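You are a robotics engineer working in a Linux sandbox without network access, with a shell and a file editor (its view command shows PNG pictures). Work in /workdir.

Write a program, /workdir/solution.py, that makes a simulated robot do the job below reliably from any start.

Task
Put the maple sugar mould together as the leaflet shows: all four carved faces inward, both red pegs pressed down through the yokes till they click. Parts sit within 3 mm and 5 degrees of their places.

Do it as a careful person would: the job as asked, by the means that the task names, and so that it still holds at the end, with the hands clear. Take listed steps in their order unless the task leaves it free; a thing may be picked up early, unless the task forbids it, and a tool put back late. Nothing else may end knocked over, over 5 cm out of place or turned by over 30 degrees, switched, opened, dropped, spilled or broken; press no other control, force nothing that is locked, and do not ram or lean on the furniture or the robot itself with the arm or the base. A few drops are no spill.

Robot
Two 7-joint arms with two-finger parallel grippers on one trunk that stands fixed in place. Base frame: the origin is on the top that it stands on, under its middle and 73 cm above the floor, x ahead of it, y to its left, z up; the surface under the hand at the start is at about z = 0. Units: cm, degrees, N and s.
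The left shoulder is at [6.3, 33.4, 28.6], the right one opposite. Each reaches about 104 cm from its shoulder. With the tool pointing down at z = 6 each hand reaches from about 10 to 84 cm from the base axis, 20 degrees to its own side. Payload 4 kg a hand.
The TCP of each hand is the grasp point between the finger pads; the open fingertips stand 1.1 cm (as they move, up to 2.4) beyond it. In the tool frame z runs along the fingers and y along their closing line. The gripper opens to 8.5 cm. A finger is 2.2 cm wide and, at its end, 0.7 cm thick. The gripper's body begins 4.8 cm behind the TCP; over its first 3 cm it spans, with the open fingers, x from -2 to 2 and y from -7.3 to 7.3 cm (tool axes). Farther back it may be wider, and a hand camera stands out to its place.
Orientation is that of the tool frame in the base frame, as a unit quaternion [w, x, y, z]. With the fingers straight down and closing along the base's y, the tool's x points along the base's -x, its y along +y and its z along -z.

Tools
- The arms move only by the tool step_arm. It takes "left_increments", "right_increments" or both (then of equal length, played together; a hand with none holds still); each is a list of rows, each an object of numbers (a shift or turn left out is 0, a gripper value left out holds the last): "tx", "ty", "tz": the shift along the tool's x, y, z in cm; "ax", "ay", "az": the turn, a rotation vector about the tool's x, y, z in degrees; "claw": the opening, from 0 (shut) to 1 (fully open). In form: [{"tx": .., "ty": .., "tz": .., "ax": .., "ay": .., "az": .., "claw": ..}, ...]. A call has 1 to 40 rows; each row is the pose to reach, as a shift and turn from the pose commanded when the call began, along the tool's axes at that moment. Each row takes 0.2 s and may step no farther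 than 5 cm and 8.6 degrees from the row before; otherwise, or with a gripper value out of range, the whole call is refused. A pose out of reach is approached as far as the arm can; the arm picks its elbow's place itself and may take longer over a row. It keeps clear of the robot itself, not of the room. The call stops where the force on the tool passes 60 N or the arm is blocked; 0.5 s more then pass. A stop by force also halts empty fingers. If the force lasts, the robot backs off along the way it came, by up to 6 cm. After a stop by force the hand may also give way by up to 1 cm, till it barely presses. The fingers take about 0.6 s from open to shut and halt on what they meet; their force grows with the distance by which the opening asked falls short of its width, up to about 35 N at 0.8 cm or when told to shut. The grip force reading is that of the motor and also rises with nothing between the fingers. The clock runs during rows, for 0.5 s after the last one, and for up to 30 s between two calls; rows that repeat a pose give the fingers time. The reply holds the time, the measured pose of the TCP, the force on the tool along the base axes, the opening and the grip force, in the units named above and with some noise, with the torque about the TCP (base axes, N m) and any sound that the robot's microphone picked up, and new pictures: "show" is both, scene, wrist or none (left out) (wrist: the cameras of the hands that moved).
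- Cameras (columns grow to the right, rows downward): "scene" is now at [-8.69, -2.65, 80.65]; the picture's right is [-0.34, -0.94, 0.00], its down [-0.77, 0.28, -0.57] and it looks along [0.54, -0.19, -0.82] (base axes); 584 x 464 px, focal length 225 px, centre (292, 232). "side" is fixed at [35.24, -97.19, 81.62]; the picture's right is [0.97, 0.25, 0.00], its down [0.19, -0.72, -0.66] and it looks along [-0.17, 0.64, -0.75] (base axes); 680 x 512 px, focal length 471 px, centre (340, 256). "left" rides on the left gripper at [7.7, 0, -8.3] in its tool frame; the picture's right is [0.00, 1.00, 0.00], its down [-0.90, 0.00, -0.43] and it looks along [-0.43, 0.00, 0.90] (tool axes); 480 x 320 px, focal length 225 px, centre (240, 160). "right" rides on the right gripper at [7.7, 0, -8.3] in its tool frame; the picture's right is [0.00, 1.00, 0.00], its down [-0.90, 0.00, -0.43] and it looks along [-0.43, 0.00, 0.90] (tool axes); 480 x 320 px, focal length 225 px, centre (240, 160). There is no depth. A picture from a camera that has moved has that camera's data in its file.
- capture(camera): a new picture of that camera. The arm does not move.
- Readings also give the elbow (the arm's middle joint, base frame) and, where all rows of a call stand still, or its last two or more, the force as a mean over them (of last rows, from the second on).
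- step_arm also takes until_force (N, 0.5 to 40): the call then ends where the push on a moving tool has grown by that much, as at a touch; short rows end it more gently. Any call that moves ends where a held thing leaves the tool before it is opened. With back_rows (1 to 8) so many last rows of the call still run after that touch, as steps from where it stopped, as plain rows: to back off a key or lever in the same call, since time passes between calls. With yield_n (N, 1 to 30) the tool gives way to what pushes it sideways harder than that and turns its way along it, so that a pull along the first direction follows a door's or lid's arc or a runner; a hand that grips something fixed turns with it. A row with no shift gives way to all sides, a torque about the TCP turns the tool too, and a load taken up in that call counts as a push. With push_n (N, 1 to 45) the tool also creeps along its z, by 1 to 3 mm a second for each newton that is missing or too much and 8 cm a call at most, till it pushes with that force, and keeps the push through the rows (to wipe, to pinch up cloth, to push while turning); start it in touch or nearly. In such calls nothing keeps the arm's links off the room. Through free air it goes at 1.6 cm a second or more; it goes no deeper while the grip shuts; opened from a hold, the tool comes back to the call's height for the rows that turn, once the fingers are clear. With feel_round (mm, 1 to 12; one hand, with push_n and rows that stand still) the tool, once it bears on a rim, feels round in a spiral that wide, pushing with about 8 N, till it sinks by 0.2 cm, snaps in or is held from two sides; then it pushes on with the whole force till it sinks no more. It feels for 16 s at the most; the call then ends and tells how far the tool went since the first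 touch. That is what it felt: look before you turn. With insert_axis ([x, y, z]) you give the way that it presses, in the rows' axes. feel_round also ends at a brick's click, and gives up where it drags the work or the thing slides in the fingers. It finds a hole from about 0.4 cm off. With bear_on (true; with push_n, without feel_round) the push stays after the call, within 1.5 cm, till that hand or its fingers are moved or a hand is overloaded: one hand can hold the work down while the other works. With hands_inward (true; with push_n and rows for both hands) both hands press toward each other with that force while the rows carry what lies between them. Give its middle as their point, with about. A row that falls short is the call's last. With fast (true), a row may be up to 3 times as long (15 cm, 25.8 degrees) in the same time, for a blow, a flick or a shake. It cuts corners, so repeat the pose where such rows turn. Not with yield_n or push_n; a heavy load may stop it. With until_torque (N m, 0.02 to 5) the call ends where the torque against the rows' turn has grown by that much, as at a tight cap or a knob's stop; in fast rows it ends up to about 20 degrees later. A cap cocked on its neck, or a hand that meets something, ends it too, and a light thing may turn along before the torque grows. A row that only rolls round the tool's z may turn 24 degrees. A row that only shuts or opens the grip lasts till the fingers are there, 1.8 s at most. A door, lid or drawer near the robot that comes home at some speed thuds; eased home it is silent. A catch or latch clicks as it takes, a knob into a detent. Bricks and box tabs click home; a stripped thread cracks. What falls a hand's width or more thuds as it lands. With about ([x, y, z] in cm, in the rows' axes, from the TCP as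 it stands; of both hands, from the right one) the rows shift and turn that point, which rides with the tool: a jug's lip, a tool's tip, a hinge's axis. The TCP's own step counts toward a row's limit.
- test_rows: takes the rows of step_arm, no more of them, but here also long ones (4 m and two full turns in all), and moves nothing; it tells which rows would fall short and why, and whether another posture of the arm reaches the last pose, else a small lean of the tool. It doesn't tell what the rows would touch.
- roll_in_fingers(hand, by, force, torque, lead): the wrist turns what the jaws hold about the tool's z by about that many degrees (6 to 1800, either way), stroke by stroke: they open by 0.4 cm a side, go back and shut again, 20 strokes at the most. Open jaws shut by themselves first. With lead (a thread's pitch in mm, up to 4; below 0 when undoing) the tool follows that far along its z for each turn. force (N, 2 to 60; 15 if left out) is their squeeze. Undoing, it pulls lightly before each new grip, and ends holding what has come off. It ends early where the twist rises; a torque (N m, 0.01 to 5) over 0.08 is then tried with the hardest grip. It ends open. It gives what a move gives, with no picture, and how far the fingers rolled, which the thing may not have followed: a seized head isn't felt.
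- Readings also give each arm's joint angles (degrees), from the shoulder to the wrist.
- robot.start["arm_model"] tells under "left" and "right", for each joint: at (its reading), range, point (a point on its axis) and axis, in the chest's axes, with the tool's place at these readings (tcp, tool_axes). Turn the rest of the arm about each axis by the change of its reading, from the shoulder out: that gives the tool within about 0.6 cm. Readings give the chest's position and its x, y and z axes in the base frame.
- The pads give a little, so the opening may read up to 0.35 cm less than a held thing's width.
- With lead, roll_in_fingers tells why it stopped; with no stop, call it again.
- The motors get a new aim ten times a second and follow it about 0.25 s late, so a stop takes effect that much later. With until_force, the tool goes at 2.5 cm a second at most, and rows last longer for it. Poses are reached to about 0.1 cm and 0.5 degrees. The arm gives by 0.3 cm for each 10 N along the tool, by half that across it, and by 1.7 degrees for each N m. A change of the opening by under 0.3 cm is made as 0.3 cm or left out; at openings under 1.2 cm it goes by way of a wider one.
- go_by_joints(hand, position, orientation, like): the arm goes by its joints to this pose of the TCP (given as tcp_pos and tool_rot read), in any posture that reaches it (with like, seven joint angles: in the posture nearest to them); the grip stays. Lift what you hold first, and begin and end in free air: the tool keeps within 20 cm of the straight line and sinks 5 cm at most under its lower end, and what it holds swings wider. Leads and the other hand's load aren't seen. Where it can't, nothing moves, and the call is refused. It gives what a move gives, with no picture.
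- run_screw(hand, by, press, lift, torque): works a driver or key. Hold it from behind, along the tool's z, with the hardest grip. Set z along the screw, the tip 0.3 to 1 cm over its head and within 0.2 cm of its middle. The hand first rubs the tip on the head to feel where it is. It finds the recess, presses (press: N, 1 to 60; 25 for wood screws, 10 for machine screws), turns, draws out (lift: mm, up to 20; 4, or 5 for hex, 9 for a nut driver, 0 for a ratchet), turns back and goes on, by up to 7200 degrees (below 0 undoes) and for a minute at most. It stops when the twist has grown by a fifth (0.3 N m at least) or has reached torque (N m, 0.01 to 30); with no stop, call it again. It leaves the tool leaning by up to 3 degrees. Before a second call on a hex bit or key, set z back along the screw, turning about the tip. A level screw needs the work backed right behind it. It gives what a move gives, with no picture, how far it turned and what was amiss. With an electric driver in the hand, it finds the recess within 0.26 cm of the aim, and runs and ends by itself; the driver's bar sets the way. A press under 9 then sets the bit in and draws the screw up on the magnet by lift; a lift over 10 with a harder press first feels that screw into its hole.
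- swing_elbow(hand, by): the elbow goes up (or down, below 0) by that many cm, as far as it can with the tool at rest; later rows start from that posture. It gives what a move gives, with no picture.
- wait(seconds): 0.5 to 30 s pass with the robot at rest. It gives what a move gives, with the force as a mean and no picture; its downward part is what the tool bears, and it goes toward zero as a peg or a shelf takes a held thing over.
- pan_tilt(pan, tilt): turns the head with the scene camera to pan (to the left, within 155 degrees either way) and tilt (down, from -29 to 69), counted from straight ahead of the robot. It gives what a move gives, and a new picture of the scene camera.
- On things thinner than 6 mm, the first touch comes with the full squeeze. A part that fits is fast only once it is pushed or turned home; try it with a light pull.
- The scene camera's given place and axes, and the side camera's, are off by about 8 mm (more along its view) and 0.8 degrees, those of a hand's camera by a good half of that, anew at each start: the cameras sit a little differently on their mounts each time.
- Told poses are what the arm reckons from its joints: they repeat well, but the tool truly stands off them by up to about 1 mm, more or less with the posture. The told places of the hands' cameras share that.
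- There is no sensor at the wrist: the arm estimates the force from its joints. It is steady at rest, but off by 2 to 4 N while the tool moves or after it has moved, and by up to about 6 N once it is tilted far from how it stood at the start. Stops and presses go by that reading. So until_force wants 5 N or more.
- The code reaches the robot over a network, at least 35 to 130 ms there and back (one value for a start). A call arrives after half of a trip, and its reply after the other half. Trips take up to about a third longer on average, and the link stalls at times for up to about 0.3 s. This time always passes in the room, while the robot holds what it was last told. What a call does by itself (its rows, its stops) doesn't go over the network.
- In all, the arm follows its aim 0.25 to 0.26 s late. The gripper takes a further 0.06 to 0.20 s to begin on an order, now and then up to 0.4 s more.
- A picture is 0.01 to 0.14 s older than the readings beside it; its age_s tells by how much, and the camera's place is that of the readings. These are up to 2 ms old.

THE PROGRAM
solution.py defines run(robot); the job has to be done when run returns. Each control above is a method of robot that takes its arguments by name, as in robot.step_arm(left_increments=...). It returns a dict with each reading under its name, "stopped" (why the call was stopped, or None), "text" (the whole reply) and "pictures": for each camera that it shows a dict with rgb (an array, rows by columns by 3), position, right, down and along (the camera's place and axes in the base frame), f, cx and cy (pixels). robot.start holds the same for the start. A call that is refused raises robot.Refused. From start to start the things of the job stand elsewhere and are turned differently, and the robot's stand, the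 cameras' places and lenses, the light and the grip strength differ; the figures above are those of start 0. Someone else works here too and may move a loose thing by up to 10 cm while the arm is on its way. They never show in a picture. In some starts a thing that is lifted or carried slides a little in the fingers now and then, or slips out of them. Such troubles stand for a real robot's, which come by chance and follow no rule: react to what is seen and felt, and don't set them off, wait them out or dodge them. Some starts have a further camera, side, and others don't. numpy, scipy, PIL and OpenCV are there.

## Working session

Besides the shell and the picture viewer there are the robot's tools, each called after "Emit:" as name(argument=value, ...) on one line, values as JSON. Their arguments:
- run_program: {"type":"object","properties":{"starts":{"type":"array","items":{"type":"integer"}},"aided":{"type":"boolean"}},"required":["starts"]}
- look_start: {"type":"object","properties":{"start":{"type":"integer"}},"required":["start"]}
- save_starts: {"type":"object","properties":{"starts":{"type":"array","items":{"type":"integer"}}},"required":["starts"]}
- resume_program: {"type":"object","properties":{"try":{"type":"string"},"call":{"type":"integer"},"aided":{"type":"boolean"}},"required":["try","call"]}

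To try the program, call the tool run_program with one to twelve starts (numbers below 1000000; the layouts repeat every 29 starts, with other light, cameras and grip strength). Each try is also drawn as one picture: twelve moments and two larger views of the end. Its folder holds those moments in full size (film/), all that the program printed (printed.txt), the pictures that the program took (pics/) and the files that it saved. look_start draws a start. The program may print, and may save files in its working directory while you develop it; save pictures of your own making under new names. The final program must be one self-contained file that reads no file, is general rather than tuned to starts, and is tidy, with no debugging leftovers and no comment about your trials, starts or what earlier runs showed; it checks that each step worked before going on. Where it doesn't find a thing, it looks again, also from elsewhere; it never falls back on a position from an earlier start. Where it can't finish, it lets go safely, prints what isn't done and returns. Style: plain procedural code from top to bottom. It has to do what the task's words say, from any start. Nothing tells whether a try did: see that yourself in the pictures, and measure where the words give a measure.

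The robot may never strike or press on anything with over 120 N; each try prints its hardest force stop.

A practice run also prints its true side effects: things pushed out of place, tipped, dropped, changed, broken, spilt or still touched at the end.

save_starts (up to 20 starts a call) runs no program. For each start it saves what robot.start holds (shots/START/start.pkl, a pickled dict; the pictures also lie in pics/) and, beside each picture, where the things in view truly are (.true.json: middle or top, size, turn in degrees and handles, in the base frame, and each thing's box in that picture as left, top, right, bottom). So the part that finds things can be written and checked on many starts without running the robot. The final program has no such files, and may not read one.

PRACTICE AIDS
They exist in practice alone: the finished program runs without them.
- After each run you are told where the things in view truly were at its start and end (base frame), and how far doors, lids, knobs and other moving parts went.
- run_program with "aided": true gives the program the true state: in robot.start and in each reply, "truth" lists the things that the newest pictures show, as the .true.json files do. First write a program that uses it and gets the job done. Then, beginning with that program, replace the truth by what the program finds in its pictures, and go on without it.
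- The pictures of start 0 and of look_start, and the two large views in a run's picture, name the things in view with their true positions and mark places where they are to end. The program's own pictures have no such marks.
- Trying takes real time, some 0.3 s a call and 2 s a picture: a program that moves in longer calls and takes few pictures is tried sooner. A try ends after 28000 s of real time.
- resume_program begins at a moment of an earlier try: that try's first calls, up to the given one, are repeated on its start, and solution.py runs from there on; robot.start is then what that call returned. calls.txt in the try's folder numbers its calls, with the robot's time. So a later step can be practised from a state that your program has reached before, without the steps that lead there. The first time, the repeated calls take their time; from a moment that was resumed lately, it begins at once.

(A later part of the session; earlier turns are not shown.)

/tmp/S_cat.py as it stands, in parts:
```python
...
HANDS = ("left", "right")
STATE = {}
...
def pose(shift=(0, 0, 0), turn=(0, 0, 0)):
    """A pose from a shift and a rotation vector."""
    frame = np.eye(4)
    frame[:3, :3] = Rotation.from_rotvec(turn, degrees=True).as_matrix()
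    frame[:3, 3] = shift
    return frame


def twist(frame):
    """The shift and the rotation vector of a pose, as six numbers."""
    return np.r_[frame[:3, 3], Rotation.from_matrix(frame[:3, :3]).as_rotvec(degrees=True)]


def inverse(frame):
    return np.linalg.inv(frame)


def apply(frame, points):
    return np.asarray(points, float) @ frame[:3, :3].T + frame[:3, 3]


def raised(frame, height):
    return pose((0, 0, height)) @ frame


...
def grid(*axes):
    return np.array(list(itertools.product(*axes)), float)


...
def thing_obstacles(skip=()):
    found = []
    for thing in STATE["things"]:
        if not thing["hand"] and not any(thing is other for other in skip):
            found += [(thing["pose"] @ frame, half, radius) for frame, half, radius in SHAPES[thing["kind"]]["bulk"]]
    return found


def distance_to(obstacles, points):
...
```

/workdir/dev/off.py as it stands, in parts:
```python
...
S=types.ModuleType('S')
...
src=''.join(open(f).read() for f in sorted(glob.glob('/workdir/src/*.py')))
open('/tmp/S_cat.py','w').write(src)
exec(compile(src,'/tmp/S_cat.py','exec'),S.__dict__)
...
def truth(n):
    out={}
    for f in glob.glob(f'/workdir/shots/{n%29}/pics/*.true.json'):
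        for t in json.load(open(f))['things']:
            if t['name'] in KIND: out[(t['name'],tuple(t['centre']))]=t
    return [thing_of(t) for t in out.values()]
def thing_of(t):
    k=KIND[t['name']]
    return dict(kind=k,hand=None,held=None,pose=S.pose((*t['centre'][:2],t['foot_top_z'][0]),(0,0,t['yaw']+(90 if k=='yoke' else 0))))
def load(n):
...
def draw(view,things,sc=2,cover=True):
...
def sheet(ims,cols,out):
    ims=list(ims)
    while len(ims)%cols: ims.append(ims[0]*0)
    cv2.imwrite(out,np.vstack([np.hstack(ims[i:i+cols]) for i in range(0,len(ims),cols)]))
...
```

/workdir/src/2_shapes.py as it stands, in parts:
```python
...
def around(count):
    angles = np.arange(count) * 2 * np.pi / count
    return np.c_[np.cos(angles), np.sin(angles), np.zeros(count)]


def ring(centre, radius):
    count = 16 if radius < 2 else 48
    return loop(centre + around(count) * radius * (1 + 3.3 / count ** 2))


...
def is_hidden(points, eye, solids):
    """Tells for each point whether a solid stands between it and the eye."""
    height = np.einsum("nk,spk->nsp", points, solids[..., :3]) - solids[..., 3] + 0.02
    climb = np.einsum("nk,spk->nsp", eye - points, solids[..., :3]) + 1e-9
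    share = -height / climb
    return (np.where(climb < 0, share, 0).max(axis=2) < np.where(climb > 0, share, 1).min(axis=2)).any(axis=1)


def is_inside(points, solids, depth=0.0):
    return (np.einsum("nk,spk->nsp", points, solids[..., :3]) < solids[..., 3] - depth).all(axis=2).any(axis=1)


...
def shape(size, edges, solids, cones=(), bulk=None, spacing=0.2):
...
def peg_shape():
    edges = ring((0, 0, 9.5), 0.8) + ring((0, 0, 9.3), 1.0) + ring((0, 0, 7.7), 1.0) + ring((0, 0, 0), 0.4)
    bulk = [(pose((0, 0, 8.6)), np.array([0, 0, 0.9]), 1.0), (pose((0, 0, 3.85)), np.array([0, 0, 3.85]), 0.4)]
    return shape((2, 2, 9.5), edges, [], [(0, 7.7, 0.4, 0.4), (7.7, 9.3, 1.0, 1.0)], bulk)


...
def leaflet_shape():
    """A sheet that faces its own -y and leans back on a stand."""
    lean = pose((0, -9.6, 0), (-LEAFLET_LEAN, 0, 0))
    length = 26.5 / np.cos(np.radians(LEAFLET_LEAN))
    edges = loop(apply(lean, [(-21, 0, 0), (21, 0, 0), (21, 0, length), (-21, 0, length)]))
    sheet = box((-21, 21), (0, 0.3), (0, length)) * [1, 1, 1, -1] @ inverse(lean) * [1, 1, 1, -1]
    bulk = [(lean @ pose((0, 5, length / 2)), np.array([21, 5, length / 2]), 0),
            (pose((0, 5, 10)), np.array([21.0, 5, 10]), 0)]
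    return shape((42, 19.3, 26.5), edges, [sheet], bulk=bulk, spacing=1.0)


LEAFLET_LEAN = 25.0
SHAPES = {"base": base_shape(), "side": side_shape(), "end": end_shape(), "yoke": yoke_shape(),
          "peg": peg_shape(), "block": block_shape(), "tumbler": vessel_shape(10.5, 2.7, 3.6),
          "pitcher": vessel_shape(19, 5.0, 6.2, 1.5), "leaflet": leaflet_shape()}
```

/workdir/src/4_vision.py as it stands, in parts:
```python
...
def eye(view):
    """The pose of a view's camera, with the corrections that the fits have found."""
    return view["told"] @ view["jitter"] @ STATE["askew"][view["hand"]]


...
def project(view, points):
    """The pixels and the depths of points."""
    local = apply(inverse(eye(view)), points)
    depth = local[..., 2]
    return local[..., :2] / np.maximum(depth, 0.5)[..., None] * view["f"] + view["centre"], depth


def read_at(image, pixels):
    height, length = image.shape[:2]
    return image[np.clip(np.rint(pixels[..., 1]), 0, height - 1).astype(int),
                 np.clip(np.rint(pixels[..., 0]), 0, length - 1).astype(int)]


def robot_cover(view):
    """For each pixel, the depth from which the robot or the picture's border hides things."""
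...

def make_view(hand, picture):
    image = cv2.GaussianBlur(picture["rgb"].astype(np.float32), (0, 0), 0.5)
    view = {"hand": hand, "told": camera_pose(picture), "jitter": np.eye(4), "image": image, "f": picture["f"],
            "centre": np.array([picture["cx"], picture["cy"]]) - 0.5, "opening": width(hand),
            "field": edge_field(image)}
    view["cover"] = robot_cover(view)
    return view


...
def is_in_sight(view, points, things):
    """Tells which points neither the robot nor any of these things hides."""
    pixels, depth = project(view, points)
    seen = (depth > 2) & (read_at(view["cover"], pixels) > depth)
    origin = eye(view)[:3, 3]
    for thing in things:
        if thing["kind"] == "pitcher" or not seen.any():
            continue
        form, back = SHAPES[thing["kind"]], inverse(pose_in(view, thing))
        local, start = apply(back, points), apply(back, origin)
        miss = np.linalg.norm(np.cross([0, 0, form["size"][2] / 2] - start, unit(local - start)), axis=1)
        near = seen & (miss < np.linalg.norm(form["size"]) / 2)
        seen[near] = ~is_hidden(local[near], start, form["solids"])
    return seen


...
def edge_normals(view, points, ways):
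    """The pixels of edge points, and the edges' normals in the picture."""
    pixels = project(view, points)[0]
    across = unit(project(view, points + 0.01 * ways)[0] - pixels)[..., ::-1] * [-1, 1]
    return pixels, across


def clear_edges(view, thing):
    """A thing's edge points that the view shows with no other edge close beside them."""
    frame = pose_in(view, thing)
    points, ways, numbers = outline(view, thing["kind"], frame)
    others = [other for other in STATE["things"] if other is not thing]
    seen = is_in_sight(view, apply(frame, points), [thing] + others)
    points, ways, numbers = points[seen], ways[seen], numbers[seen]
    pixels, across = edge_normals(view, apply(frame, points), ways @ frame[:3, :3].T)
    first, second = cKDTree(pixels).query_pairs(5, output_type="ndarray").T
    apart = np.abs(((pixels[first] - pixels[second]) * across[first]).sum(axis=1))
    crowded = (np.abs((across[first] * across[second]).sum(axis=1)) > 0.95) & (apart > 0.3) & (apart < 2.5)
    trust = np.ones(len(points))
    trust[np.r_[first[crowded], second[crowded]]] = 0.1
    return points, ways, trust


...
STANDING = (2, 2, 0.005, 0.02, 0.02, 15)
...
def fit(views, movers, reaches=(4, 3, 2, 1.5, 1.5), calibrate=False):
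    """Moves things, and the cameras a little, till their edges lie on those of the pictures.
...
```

View /workdir/dev/m1.png

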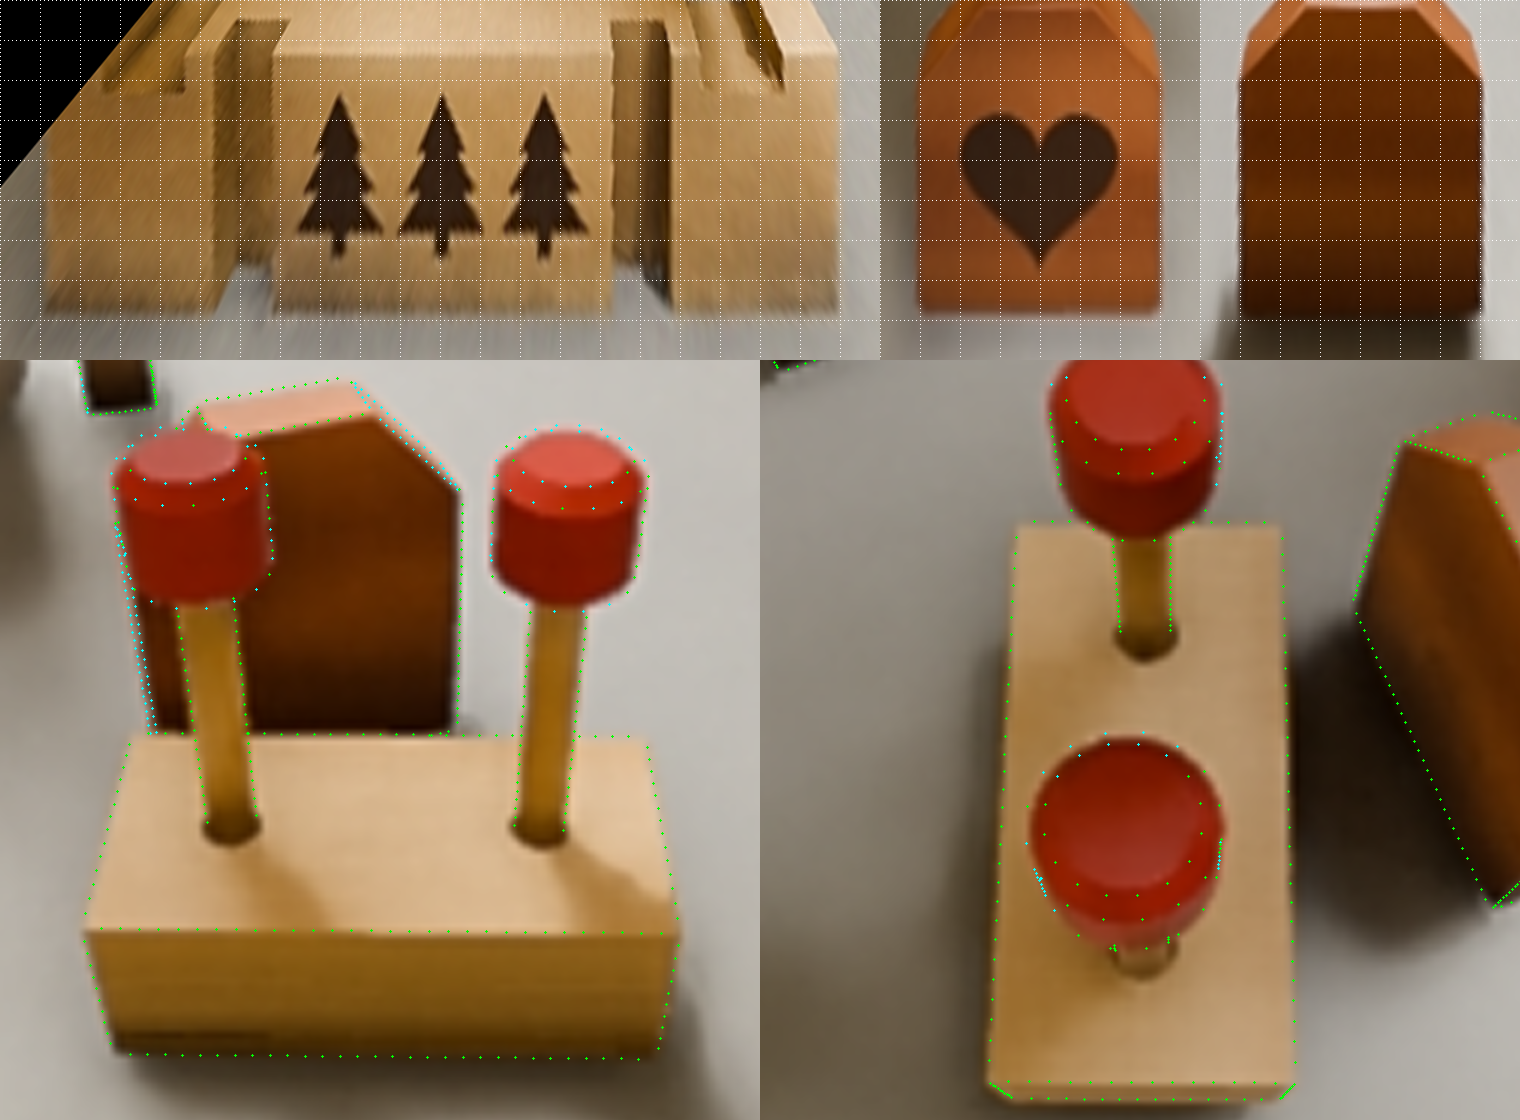

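```bash
cd /workdir && python3 - <<'E'
s=open('src/2_shapes.py').read()
s=s.replace("ring((0, 0, 9.5), 0.8) + ring((0, 0, 9.3), 1.0)","ring((0, 0, 9.5), 0.7) + ring((0, 0, 9.2), 1.0)").replace("(7.7, 9.3, 1.0, 1.0)","(7.7, 9.2, 1.0, 1.0)")
s=s.replace("count = 16 if radius < 2 else 48","count = 16 if radius < 0.5 else 40")
open('src/2_shapes.py','w').write(s)
s=open('src/4_vision.py').read()
s=s.replace('''    view["cover"] = robot_cover(view)
    return view
''','''    view["cover"], view["tint"] = robot_cover(view), tint_of(view)
    return view
''')
s=s.replace('''def make_view(hand, picture):''','''def tint_of(view):
    """How surely each pixel shows something more colourful than the grey table, from 0 to 1."""
    hue = np.log(cv2.GaussianBlur(view["image"], (0, 0), 0.8) + 8)
    hue -= hue.mean(axis=2, keepdims=True)
    pixels, depth = project(view, grid(np.arange(0, 45, 0.7), np.arange(-60, 45, 0.7), [0]))
    table = read_at(hue, pixels[read_at(view["cover"], pixels) > depth])
    table = table[np.argsort(np.linalg.norm(table, axis=1))[:len(table) * 2 // 3]]
    grey = np.median(table, axis=0) if len(table) else 0
    return np.clip((np.linalg.norm(hue - grey, axis=2) - 0.12) / 0.18, 0, 1)


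def make_view(hand, picture):''')
s+='''

# ---------------------------------------------------------------- finding things

def tint_at(views, points):
    """How colourful points are in the views that show them; 0 where none does."""
    total, count = np.zeros(points.shape[:-1]), 1e-3
    for view in views:
        pixels, depth = project(view, points)
        seen = (depth > 2) & (read_at(view["cover"], pixels) > depth)
        total, count = total + seen * read_at(view["tint"], pixels), count + seen
    return total / count


def edge_score(view, frames, points, ways, blur):
    """For each pose, how much of an outline lies on the picture's edges, and how much of it is in sight."""
    field = cv2.GaussianBlur(view["field"], (0, 0), blur) * np.sqrt(1 + blur ** 2)
    turns = frames[:, :3, :3].transpose(0, 2, 1)
    places = points @ turns + frames[:, None, :3, 3]
    pixels, across = edge_normals(view, places, ways @ turns)
    seen = read_at(view["cover"], pixels) > np.maximum(project(view, places)[1], 0)
    found = read_at(field, pixels)
    agreement = found[..., 0] * (2 * across[..., 0] ** 2 - 1) + found[..., 1] * 2 * across[..., 0] * across[..., 1]
    return (seen * agreement).mean(axis=1), seen.mean(axis=1)


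def resting(kind, turn):
    """A shape turned over and set on the table, its middle above the origin."""
    frame = pose(turn=turn) @ pose((0, 0, -SHAPES[kind]["size"][2] / 2))
    return raised(frame, -apply(frame, SHAPES[kind]["skin"])[:, 2].min())


def candidates(views, kind, rest, spots, yaws, slack):
    """The poses at these spots that would put the shape's core on colour in the views, clear of known things."""
    form = SHAPES[kind]
    half = np.maximum(form["size"] / 2 - 0.5 - slack, 0)
    core = np.unique(grid((-1, 0, 1), (-1, 0, 1), (-1, 0, 1)) * half, axis=0) + [0, 0, form["size"][2] / 2]
    core = apply(rest, core[is_inside(core, form["solids"], 0.1)])
    core = core[np.argsort(-np.hypot(core[:, 0], core[:, 1]))]
    known = thing_obstacles()

    def is_likely(points):
        likely = distance_to(known, points) > 0
        if kind not in ("pitcher", "leaflet"):
            likely[likely] = tint_at(views, points[likely]) > 0.65
        return likely

    spots = spots[is_likely(spots + core[-1])]
    turns = np.array([pose(turn=(0, 0, yaw)) for yaw in yaws])
    where, which = np.indices((len(spots), len(turns))).reshape(2, -1)
    for point in core:
        likely = is_likely(spots[where] + (turns[:, :3, :3] @ point)[which])
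        where, which = where[likely], which[likely]
    frames = (turns @ rest)[which]
    frames[:, :3, 3] += spots[where]
    return frames


def ranked_poses(views, kind, rest, spots, yaws, slack=0.0):
    """Poses for a thing that rests on the table, the one whose outline best meets the pictures' edges first."""
    frames = candidates(views, kind, rest, spots, yaws, slack)
    form = SHAPES[kind]
    points, ways, _ = form["edges"]
    upper = np.sum([is_hidden(points, apply(inverse(rest), 20 * way + [0, 0, 40]), form["solids"])
                    for way in around(6)], axis=0) <= 1
    order = np.random.default_rng(0).permutation(np.flatnonzero(upper))
    for count, keep in ((int(np.clip(4e6 / (len(frames) * len(views) + 1), 16, 80)), 1500), (150, 300)):
        if len(frames):
            total, seen = 0, 0.5
            for view, some in zip(views, np.resize(order, (len(views), min(count, len(order))))):
                blur = np.clip((0.2 + slack / 2) * view["f"] / eye(view)[2, 3], 1, 4)
                met, shown = edge_score(view, frames, points[some], ways[some], blur)
                total, seen = total + met, seen + shown
            frames = frames[np.argsort(-total / seen)[:keep]]
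    return frames


def new_thing(kind, frame):
    return {"kind": kind, "pose": frame, "hand": None, "held": None}


def search(views, kind, spots, turn=(0, 0, 0)):
    """The best fit of one more thing of a kind that rests at one of the spots, or None."""
    form, rest = SHAPES[kind], resting(kind, turn)
    reach = np.hypot(*apply(rest, form["skin"])[:, :2].T).max()
    yaws = np.arange(0, 360 if kind == "side" or any(turn) else 180, np.degrees(0.6 / reach))
    if form["cones"] and not any(turn):
        yaws = [0]
    if kind == "leaflet":
        yaws = np.arange(-120, -59, 2.5)
    frames, tried = ranked_poses(views, kind, rest, spots, yaws, 0.6 * (kind == "leaflet")), []
    while len(frames) and len(tried) < 4:
        tried.append(new_thing(kind, frames[0]))
        fit([dict(view) for view in views], [(tried[-1], STANDING)])
        if tried[-1]["match"] > 0.85:
            break
        frames = frames[np.abs(frames - frames[0])[:, :3] @ [reach, reach, reach, 1] @ np.ones(3) > 2.5]
    return max(tried, key=lambda thing: thing["match"], default=None)


TABLE = grid(np.arange(-6, 58, 0.5), np.arange(-76, 66, 0.5), [0])
BACK_ROW = grid(np.arange(28, 66, 0.7), np.arange(-72, 66, 0.7), [0])


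def calibrate(views):
    """Finds the base, and with it how each camera sits on its mount."""
    best = None
    for frame in ranked_poses(views, "base", np.eye(4), TABLE[::2], np.arange(0, 180, 3), 1.0)[:120:30]:
        STATE["askew"] = {hand: np.eye(4) for hand in HANDS}
        base = new_thing("base", frame)
        fit(views, [(base, STANDING)], (12, 12, 10, 8, 8, 6, 6, 4, 4, 3, 2, 1.5), calibrate=True)
        if best is None or base["match"] > best[0]["match"]:
            best = base, STATE["askew"]
        if base["match"] > 0.9:
            break
    return best
'''
open('src/4_vision.py','w').write(s)
E
cat > /tmp/d.py <<'E'
import sys;sys.path.insert(0,'dev')
from off import *
for n in map(int,sys.argv[1:]):
    views=load(n);T=truth(n);t0=time.time()
    b,S.STATE['askew']=S.calibrate(views)
    S.STATE['things']=[b]
    def err(t):
        o=min([x for x in T if x['kind']==t['kind']],key=lambda x:np.linalg.norm(x['pose'][:2,3]-t['pose'][:2,3]))
        d=S.twist(S.inverse(o['pose'])@t['pose']); a=(d[5]+90)%180-90
        return f"{t['kind'][:4]} {np.hypot(*d[:2]):.2f}/{a:.0f} m{t['match']:.2f}"
    out=[err(b)+f' {time.time()-t0:.0f}s']
    for k,c in (('side',3),('block',2),('tumbler',4),('end',3),('yoke',3),('leaflet',1),('pitcher',2)):
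        for i in range(c):
            t0=time.time();t=S.search(views,k,{'pitcher':S.BACK_ROW,'tumbler':S.BACK_ROW,'leaflet':S.grid(np.arange(40,64,1.),np.arange(-40,60,1.),[0])}.get(k,S.TABLE))
            out.append(('' if i<c-1 or c==1 else '[x]')+(err(t) if t else 'none')+f' {time.time()-t0:.0f}s')
            if t and (i<c-1 or c==1): S.STATE['things'].append(t)
    print(n,' | '.join(out),flush=True)
E
export OMP_NUM_THREADS=1; python3 /tmp/d.py 25 1 & python3 /tmp/d.py 2 9; wait
```

```text
Traceback (most recent call last):
  File "/tmp/d.py", line 4, in <module>
    views=load(n);T=truth(n);t0=time.time()
  File "/workdir/dev/off.py", line 27, in load
    views.append(S.make_view(v['hand'],v['pic']))
                 ~~~~~~~~~~~^^^^^^^^^^^^^^^^^^^^
  File "/tmp/S_cat.py", line 648, in make_view
    view["cover"], view["tint"] = robot_cover(view), tint_of(view)
                                                     ~~~~~~~^^^^^^
  File "/tmp/S_cat.py", line 637, in tint_of
    table = read_at(hue, pixels[read_at(view["cover"], pixels) > depth])
                                        ~~~~^^^^^^^^^
KeyError: 'cover'
Traceback (most recent call last):
  File "/tmp/d.py", line 4, in <module>
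    views=load(n);T=truth(n);t0=time.time()
  File "/workdir/dev/off.py", line 27, in load
    views.append(S.make_view(v['hand'],v['pic']))
                 ~~~~~~~~~~~^^^^^^^^^^^^^^^^^^^^
  File "/tmp/S_cat.py", line 648, in make_view
    view["cover"], view["tint"] = robot_cover(view), tint_of(view)
                                                     ~~~~~~~^^^^^^
  File "/tmp/S_cat.py", line 637, in tint_of
    table = read_at(hue, pixels[read_at(view["cover"], pixels) > depth])
                                        ~~~~^^^^^^^^^
KeyError: 'cover'
```

```bash
cd /workdir && python3 - <<'E'
s=open('src/4_vision.py').read()
s=s.replace('''    view["cover"], view["tint"] = robot_cover(view), tint_of(view)
''','''    view["cover"] = robot_cover(view)
    view["tint"] = tint_of(view)
''')
open('src/4_vision.py','w').write(s)
s=open('dev/off.py').read()
s=s.replace("open('/tmp/S_cat.py','w').write(src)","open('/tmp/S_cat.py','w').write(src);cv2.setNumThreads(1)")
open('dev/off.py','w').write(s)
E
export OMP_NUM_THREADS=1; python3 /tmp/d.py 25 1 & python3 /tmp/d.py 2 9; wait
```

```text
Traceback (most recent call last):
  File "/tmp/d.py", line 14, in <module>
    t0=time.time();t=S.search(views,k,{'pitcher':S.BACK_ROW,'tumbler':S.BACK_ROW,'leaflet':S.grid(np.arange(40,64,1.),np.arange(-40,60,1.),[0])}.get(k,S.TABLE))
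                     ~~~~~~~~^^^^^^^^^^^^^^^^^^^^^^^^^^^^^^^^^^^^^^^^^^^^^^^^^^^^^^^^^^^^^^^^^^^^^^^^^^^^^^^^^^^^^^^^^^^^^^^^^^^^^^^^^^^^^^^^^^^^^^^^^^^^^^^^^^^
  File "/tmp/S_cat.py", line 884, in search
    frames, tried = ranked_poses(views, kind, rest, spots, yaws, 0.6 * (kind == "leaflet")), []
                    ~~~~~~~~~~~~^^^^^^^^^^^^^^^^^^^^^^^^^^^^^^^^^^^^^^^^^^^^^^^^^^^^^^^^^^^
  File "/tmp/S_cat.py", line 854, in ranked_poses
    frames = candidates(views, kind, rest, spots, yaws, slack)
  File "/tmp/S_cat.py", line 841, in candidates
    spots = spots[is_likely(spots + core[-1])]
                                    ~~~~^^^^
IndexError: index -1 is out of bounds for axis 0 with size 0
Traceback (most recent call last):
  File "/tmp/d.py", line 14, in <module>
    t0=time.time();t=S.search(views,k,{'pitcher':S.BACK_ROW,'tumbler':S.BACK_ROW,'leaflet':S.grid(np.arange(40,64,1.),np.arange(-40,60,1.),[0])}.get(k,S.TABLE))
                     ~~~~~~~~^^^^^^^^^^^^^^^^^^^^^^^^^^^^^^^^^^^^^^^^^^^^^^^^^^^^^^^^^^^^^^^^^^^^^^^^^^^^^^^^^^^^^^^^^^^^^^^^^^^^^^^^^^^^^^^^^^^^^^^^^^^^^^^^^^^
  File "/tmp/S_cat.py", line 884, in search
    frames, tried = ranked_poses(views, kind, rest, spots, yaws, 0.6 * (kind == "leaflet")), []
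                    ~~~~~~~~~~~~^^^^^^^^^^^^^^^^^^^^^^^^^^^^^^^^^^^^^^^^^^^^^^^^^^^^^^^^^^^
  File "/tmp/S_cat.py", line 854, in ranked_poses
    frames = candidates(views, kind, rest, spots, yaws, slack)
  File "/tmp/S_cat.py", line 841, in candidates
    spots = spots[is_likely(spots + core[-1])]
                                    ~~~~^^^^
IndexError: index -1 is out of bounds for axis 0 with size 0
```

```bash
cd /workdir && python3 - <<'E'
s=open('src/4_vision.py').read()
s=s.replace('''    core = apply(rest, core[is_inside(core, form["solids"], 0.1)])
''','''    core = apply(rest, np.r_[core[is_inside(core, form["solids"], 0.1)], [[0, 0, form["size"][2] / 2]]])
''')
open('src/4_vision.py','w').write(s)
E
cat > /tmp/e.py <<'E'
import sys;sys.path.insert(0,'dev')
from off import *
views=load(25);T=truth(25);S.STATE['things']=T
wood=[t for t in T if t['kind'] in('base','side','end','yoke','block')]
S.fit(views,[(t,(.05,.05,.005,.02,.02,.5)) for t in wood],(8,8,6,6,4,4,2,2),True)
L=[t for t in T if t['kind']=='leaflet'][0];P=[t for t in T if t['kind']=='pitcher'][0]
S.fit(views,[(L,(2,2,.005,5,5,5))],(6,6,4,4,3,2));print(S.twist(L['pose']),L['match'])
P['pose']=P['pose']@S.pose((2.0,0,0))
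S.fit(views,[(P,S.STANDING)],(6,6,4,4,3,2));print(S.twist(P['pose']),P['match'])
sheet([draw(views[i],[L,P],2,False) for i in (2,9,10,7)],2,'dev/m1.png')
E
python3 /tmp/e.py
```

```text
[ 55.618  41.117  -0.001  -1.906   2.326 -90.202] 0.7657571299908935
[ 49.939   5.03    0.001  -0.002  -0.002 121.302] 0.3792624077665405
```

View /workdir/dev/m1.png

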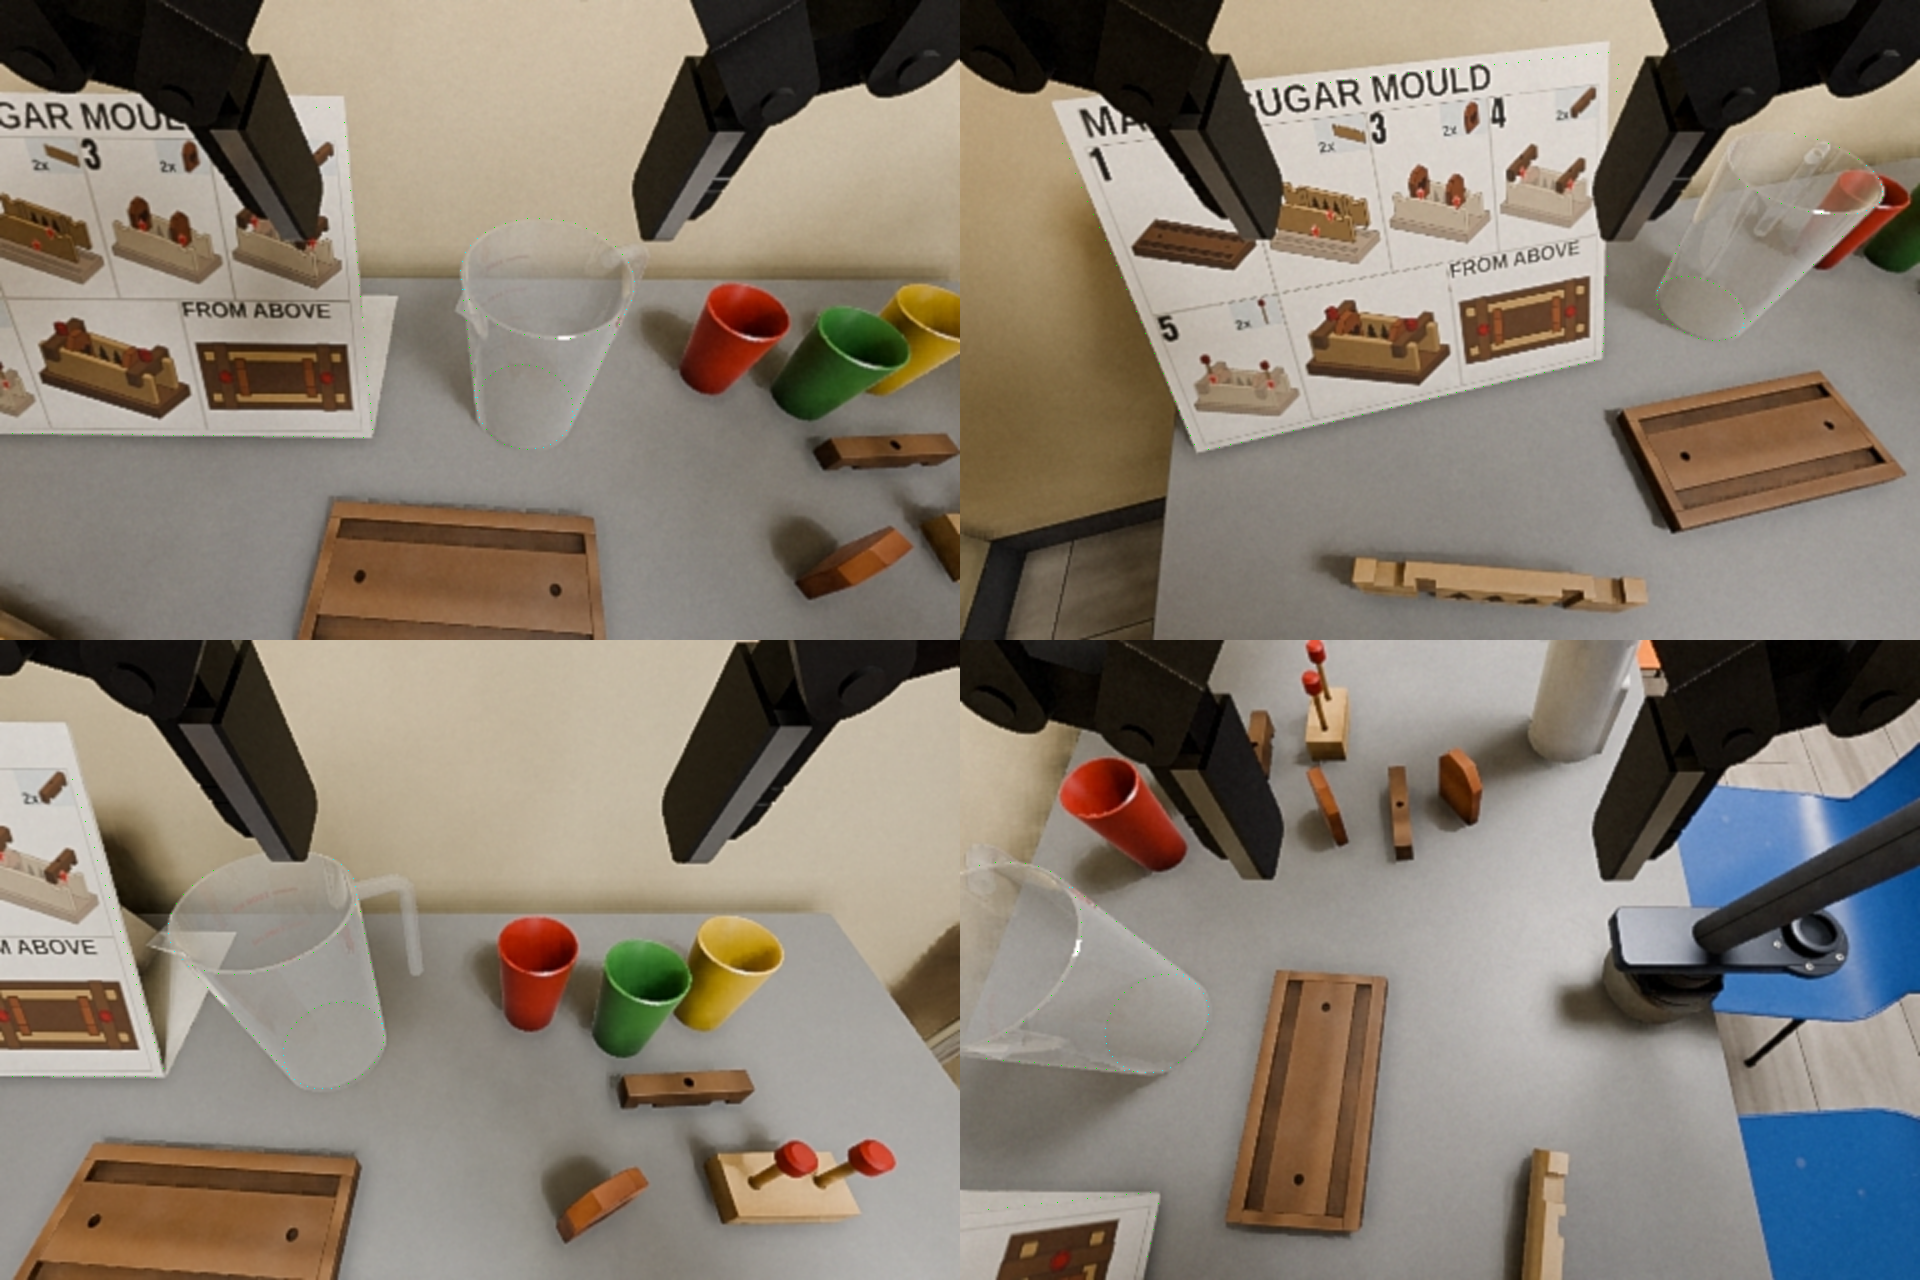

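```bash
cd /workdir && python3 - <<'E'
s=open('src/2_shapes.py').read()
s=s.replace('''    lean = pose((0, -9.6, 0), (-LEAFLET_LEAN, 0, 0))
    length = 26.5 / np.cos(np.radians(LEAFLET_LEAN))
''','''    lean, length = pose((0, -9.6, 0.2), (-28, 0, 0)), 29.7
''').replace("LEAFLET_LEAN = 25.0\n","")
open('src/2_shapes.py','w').write(s)
s=open('src/4_vision.py').read()
s=s.replace('''        if thing["kind"] == "pitcher" or not seen.any():
            continue
''','''        if not seen.any():
            break
''').replace('''others = [other for other in STATE["things"] if other is not thing]''','''others = [other for other in STATE["things"] if other is not thing and other["kind"] != "pitcher"]''')
open('src/4_vision.py','w').write(s)
s=open('dev/off.py').read()
s=s.replace("(0,0,t['yaw']+(90 if k=='yoke' else 0))))","(0,0,t['yaw']+(90 if k=='yoke' else 0)))@S.pose((2.45*(k=='pitcher'),0,0)))")
open('dev/off.py','w').write(s)
E
export OMP_NUM_THREADS=1; time (python3 /tmp/d.py 25 1 & python3 /tmp/d.py 2 9; wait)
```

```text
25 base 0.24/-0 m0.95 1s | side 0.26/0 m0.88 4s | side 68.82/21 m0.21 5s | [x]side 63.45/23 m0.20 4s | bloc 64.93/-2 m0.37 1s | [x]bloc 25.86/61 m0.24 1s | tumb 0.10/90 m0.83 0s | tumb 0.05/-89 m0.80 0s | tumb 0.05/90 m0.83 0s | [x]tumb 80.54/90 m0.16 0s | end 0.13/-0 m0.88 1s | end 0.10/-1 m0.96 1s | [x]end 65.76/-40 m0.42 1s | yoke 0.13/0 m0.93 1s | yoke 0.03/0 m0.96 1s | [x]yoke 43.70/-17 m0.41 1s | leaf 2.14/-3 m0.37 7s | pitc 0.22/62 m0.57 2s | [x]pitc 66.15/60 m0.14 2s
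2 base 68.41/-70 m0.20 2s | side 73.30/-4 m0.17 4s | side 17.85/-4 m0.34 3s | [x]side 73.26/-17 m0.20 3s | bloc 43.17/67 m0.30 1s | [x]bloc 24.75/19 m0.16 1s | tumb 0.32/90 m0.65 0s | tumb 0.25/-89 m0.49 0s | tumb 0.28/86 m0.40 0s | [x]tumb 80.99/-90 m0.12 0s | end 0.21/1 m0.57 2s | end 0.25/0 m0.56 2s | [x]end 59.33/24 m0.55 2s | yoke 50.56/-45 m0.42 1s | yoke 56.54/-54 m0.40 1s | [x]yoke 56.33/-40 m0.20 1s | leaf 3.43/1 m0.29 7s | pitc 0.45/61 m0.24 2s | [x]pitc 62.33/60 m0.12 2s
1 base 0.05/-0 m0.97 1s | side 0.12/0 m0.84 4s | side 1.10/0 m0.48 4s | [x]side 13.57/-9 m0.27 4s | bloc 0.08/-0 m0.88 2s | [x]bloc 17.89/-63 m0.21 2s | tumb 0.05/-90 m0.69 1s | tumb 0.12/-89 m0.67 0s | tumb 0.09/90 m0.59 0s | [x]none 0s | end 0.10/1 m0.79 2s | end 0.16/0 m0.77 2s | [x]end 62.32/-52 m0.31 1s | yoke 62.84/-69 m0.25 2s | yoke 74.90/-73 m0.35 2s | [x]yoke 69.87/-85 m0.28 2s | leaf 2.58/-2 m0.31 7s | pitc 0.33/56 m0.38 2s | [x]pitc 70.27/60 m0.08 2s
9 base 79.75/76 m0.21 4s | side 0.73/-0 m0.39 5s | side 67.74/-8 m0.16 5s | [x]side 40.63/12 m0.12 4s | bloc 56.57/33 m0.31 3s | [x]bloc 39.35/-49 m0.30 3s | tumb 0.25/-89 m0.43 0s | tumb 0.39/85 m0.41 0s | tumb 0.44/90 m0.40 0s | [x]tumb 86.38/90 m0.10 0s | end 28.40/-26 m0.43 3s | end 0.46/-0 m0.39 3s | [x]end 46.48/30 m0.20 3s | yoke 44.63/82 m0.31 4s | yoke 68.43/-1 m0.23 4s | [x]yoke 37.94/86 m0.25 4s | leaf 0.67/1 m0.26 7s | pitc 0.59/67 m0.14 2s | [x]pitc 61.38/60 m0.13 2s
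real	1m35.003s
user	2m44.881s
sys	0m3.109s
```

```bash
cd /workdir && cat > /tmp/f.py <<'E'
import sys;sys.path.insert(0,'dev')
from off import *
ims=[]
for n in (25,2,1,9):
    views=load(n);T=truth(n)
    out=[]
    for t in T:
        if t['kind'] in('base','side','end','yoke','block'):
            form=S.SHAPES[t['kind']];half=np.maximum(form['size']/2-.5,0)
            core=np.unique(S.grid((-1,0,1),(-1,0,1),(-1,0,1))*half,axis=0)+[0,0,form['size'][2]/2]
            core=core[S.is_inside(core,form['solids'],.1)]
            a=S.tint_at(views,S.apply(t['pose'],core)); out.append(f"{t['kind']} {a.min():.2f}/{a.mean():.2f}")
    print(n,out)
    for i in (3,11):
        v=views[i];ims+=[v['image'][::-1,::-1,::-1].astype(np.uint8),np.dstack([v['tint'][::-1,::-1]*255]*3).astype(np.uint8)]
sheet(ims,4,'dev/m1.png')
E
python3 /tmp/f.py
```

```text
25 ['base 0.87/0.96', 'side 0.31/0.77', 'end 0.91/0.99', 'yoke 0.77/0.98', 'side 0.75/0.93', 'end 0.81/0.98', 'yoke 0.82/0.96', 'block 0.52/0.87']
2 ['base 0.32/0.63', 'side 0.07/0.74', 'end 0.99/1.00', 'yoke 0.71/0.92', 'side 0.54/0.85', 'end 0.72/0.94', 'yoke 0.09/0.38', 'block 0.28/0.79']
1 ['base 0.61/0.88', 'side 0.49/0.88', 'end 0.66/0.94', 'yoke 0.01/0.36', 'side 0.77/0.96', 'end 0.96/1.00', 'yoke 0.48/0.76', 'block 0.72/0.96']
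9 ['base 0.12/0.63', 'side 0.36/0.67', 'end 0.43/0.78', 'yoke 0.00/0.54', 'side 0.75/0.87', 'end 0.67/0.86', 'yoke 0.00/0.54', 'block 0.10/0.52']
```

View /workdir/dev/m1.png

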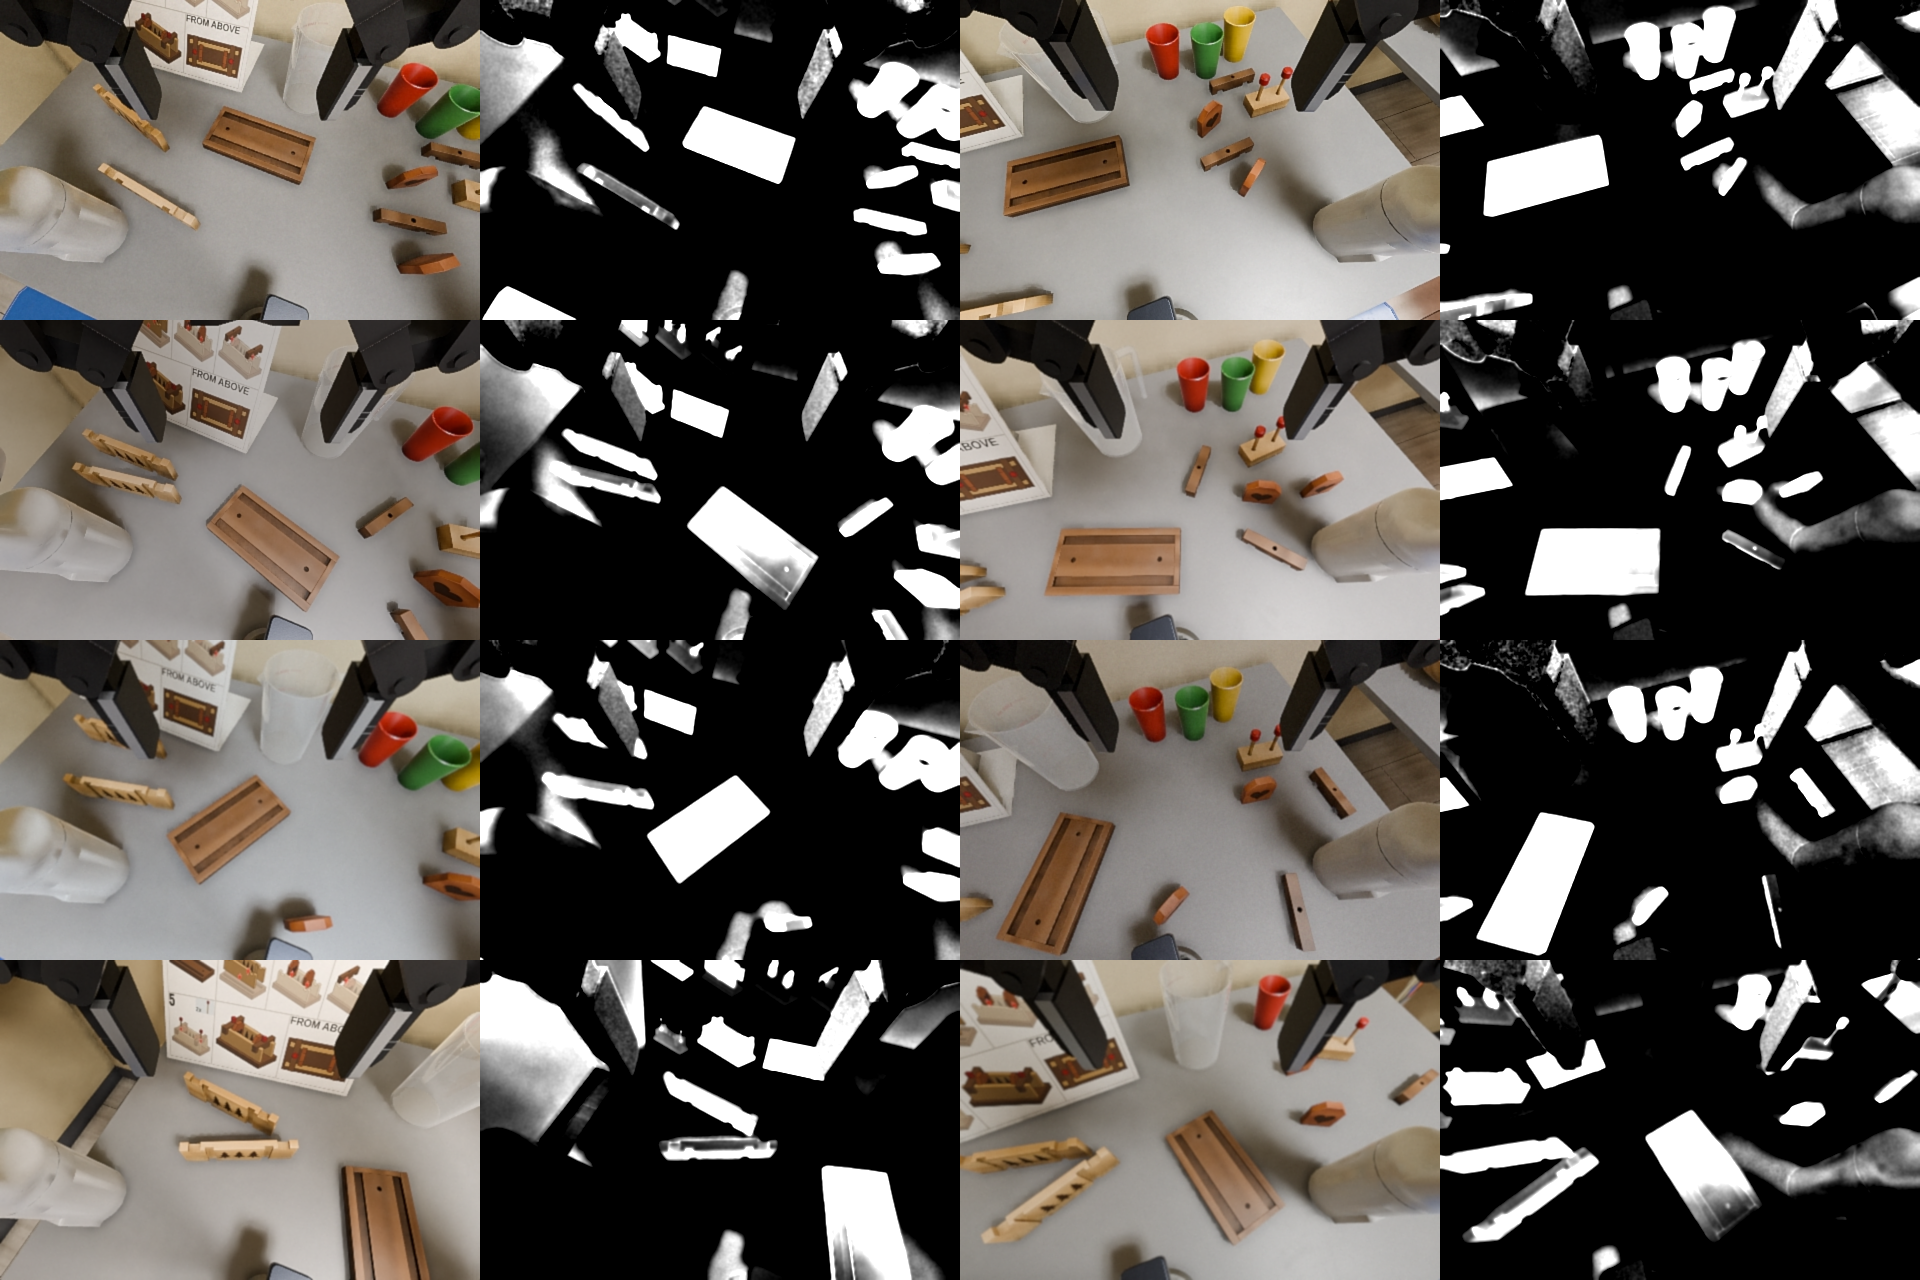

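```bash
cd /workdir && sed -i 's/axis=2) - 0.12) \/ 0.18, 0, 1)/axis=2) - 0.04) \/ 0.07, 0, 1)/; s/points\[likely\]) > 0.65/points[likely]) > 0.55/' src/4_vision.py && sed -i 's/for n in (25,2,1,9)/for n in (25,16,17,4,5,8,27,2,1,9)/; s/for i in (3,11):/for i in (3,11)[:2*(n in (1,2,9,8))]:/' /tmp/f.py && python3 /tmp/f.py
```

```text
25 ['base 1.00/1.00', 'side 0.94/1.00', 'end 0.96/1.00', 'yoke 1.00/1.00', 'side 0.96/1.00', 'end 1.00/1.00', 'yoke 0.92/1.00', 'block 1.00/1.00']
16 ['base 0.92/0.99', 'side 0.95/0.99', 'end 0.79/0.98', 'yoke 0.58/0.85', 'side 0.84/0.98', 'end 0.93/1.00', 'yoke 0.85/0.98', 'block 0.90/0.98']
17 ['base 0.78/0.95', 'side 0.75/0.94', 'end 0.78/0.96', 'yoke 0.78/0.93', 'side 0.77/0.92', 'end 0.89/0.97', 'yoke 0.67/0.85', 'block 0.89/0.98']
4 ['base 0.99/1.00', 'side 0.88/0.99', 'end 0.90/0.99', 'yoke 0.87/0.98', 'side 0.95/1.00', 'end 1.00/1.00', 'yoke 0.93/0.99', 'block 0.99/1.00']
5 ['base 0.83/0.98', 'side 0.93/0.99', 'end 1.00/1.00', 'yoke 0.81/0.98', 'side 0.97/1.00', 'end 1.00/1.00', 'yoke 0.75/0.96', 'block 0.81/0.96']
8 ['base 0.74/0.94', 'side 0.84/0.99', 'end 0.93/1.00', 'yoke 0.75/0.94', 'side 0.93/0.99', 'end 0.86/0.99', 'yoke 0.94/0.99', 'block 0.98/1.00']
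27 ['base 0.81/0.99', 'side 0.73/0.93', 'end 0.83/0.96', 'yoke 0.90/0.99', 'side 0.91/0.98', 'end 0.80/0.98', 'yoke 0.83/0.97', 'block 0.80/0.99']
2 ['base 0.67/0.95', 'side 0.82/0.98', 'end 1.00/1.00', 'yoke 0.97/1.00', 'side 0.89/0.99', 'end 0.97/1.00', 'yoke 0.56/0.90', 'block 0.90/1.00']
1 ['base 1.00/1.00', 'side 1.00/1.00', 'end 0.91/0.99', 'yoke 0.50/0.87', 'side 1.00/1.00', 'end 1.00/1.00', 'yoke 0.72/0.98', 'block 1.00/1.00']
9 ['base 0.78/0.95', 'side 0.75/0.97', 'end 0.68/0.91', 'yoke 0.29/0.74', 'side 0.89/0.99', 'end 0.71/0.93', 'yoke 0.25/0.80', 'block 0.66/0.94']
```

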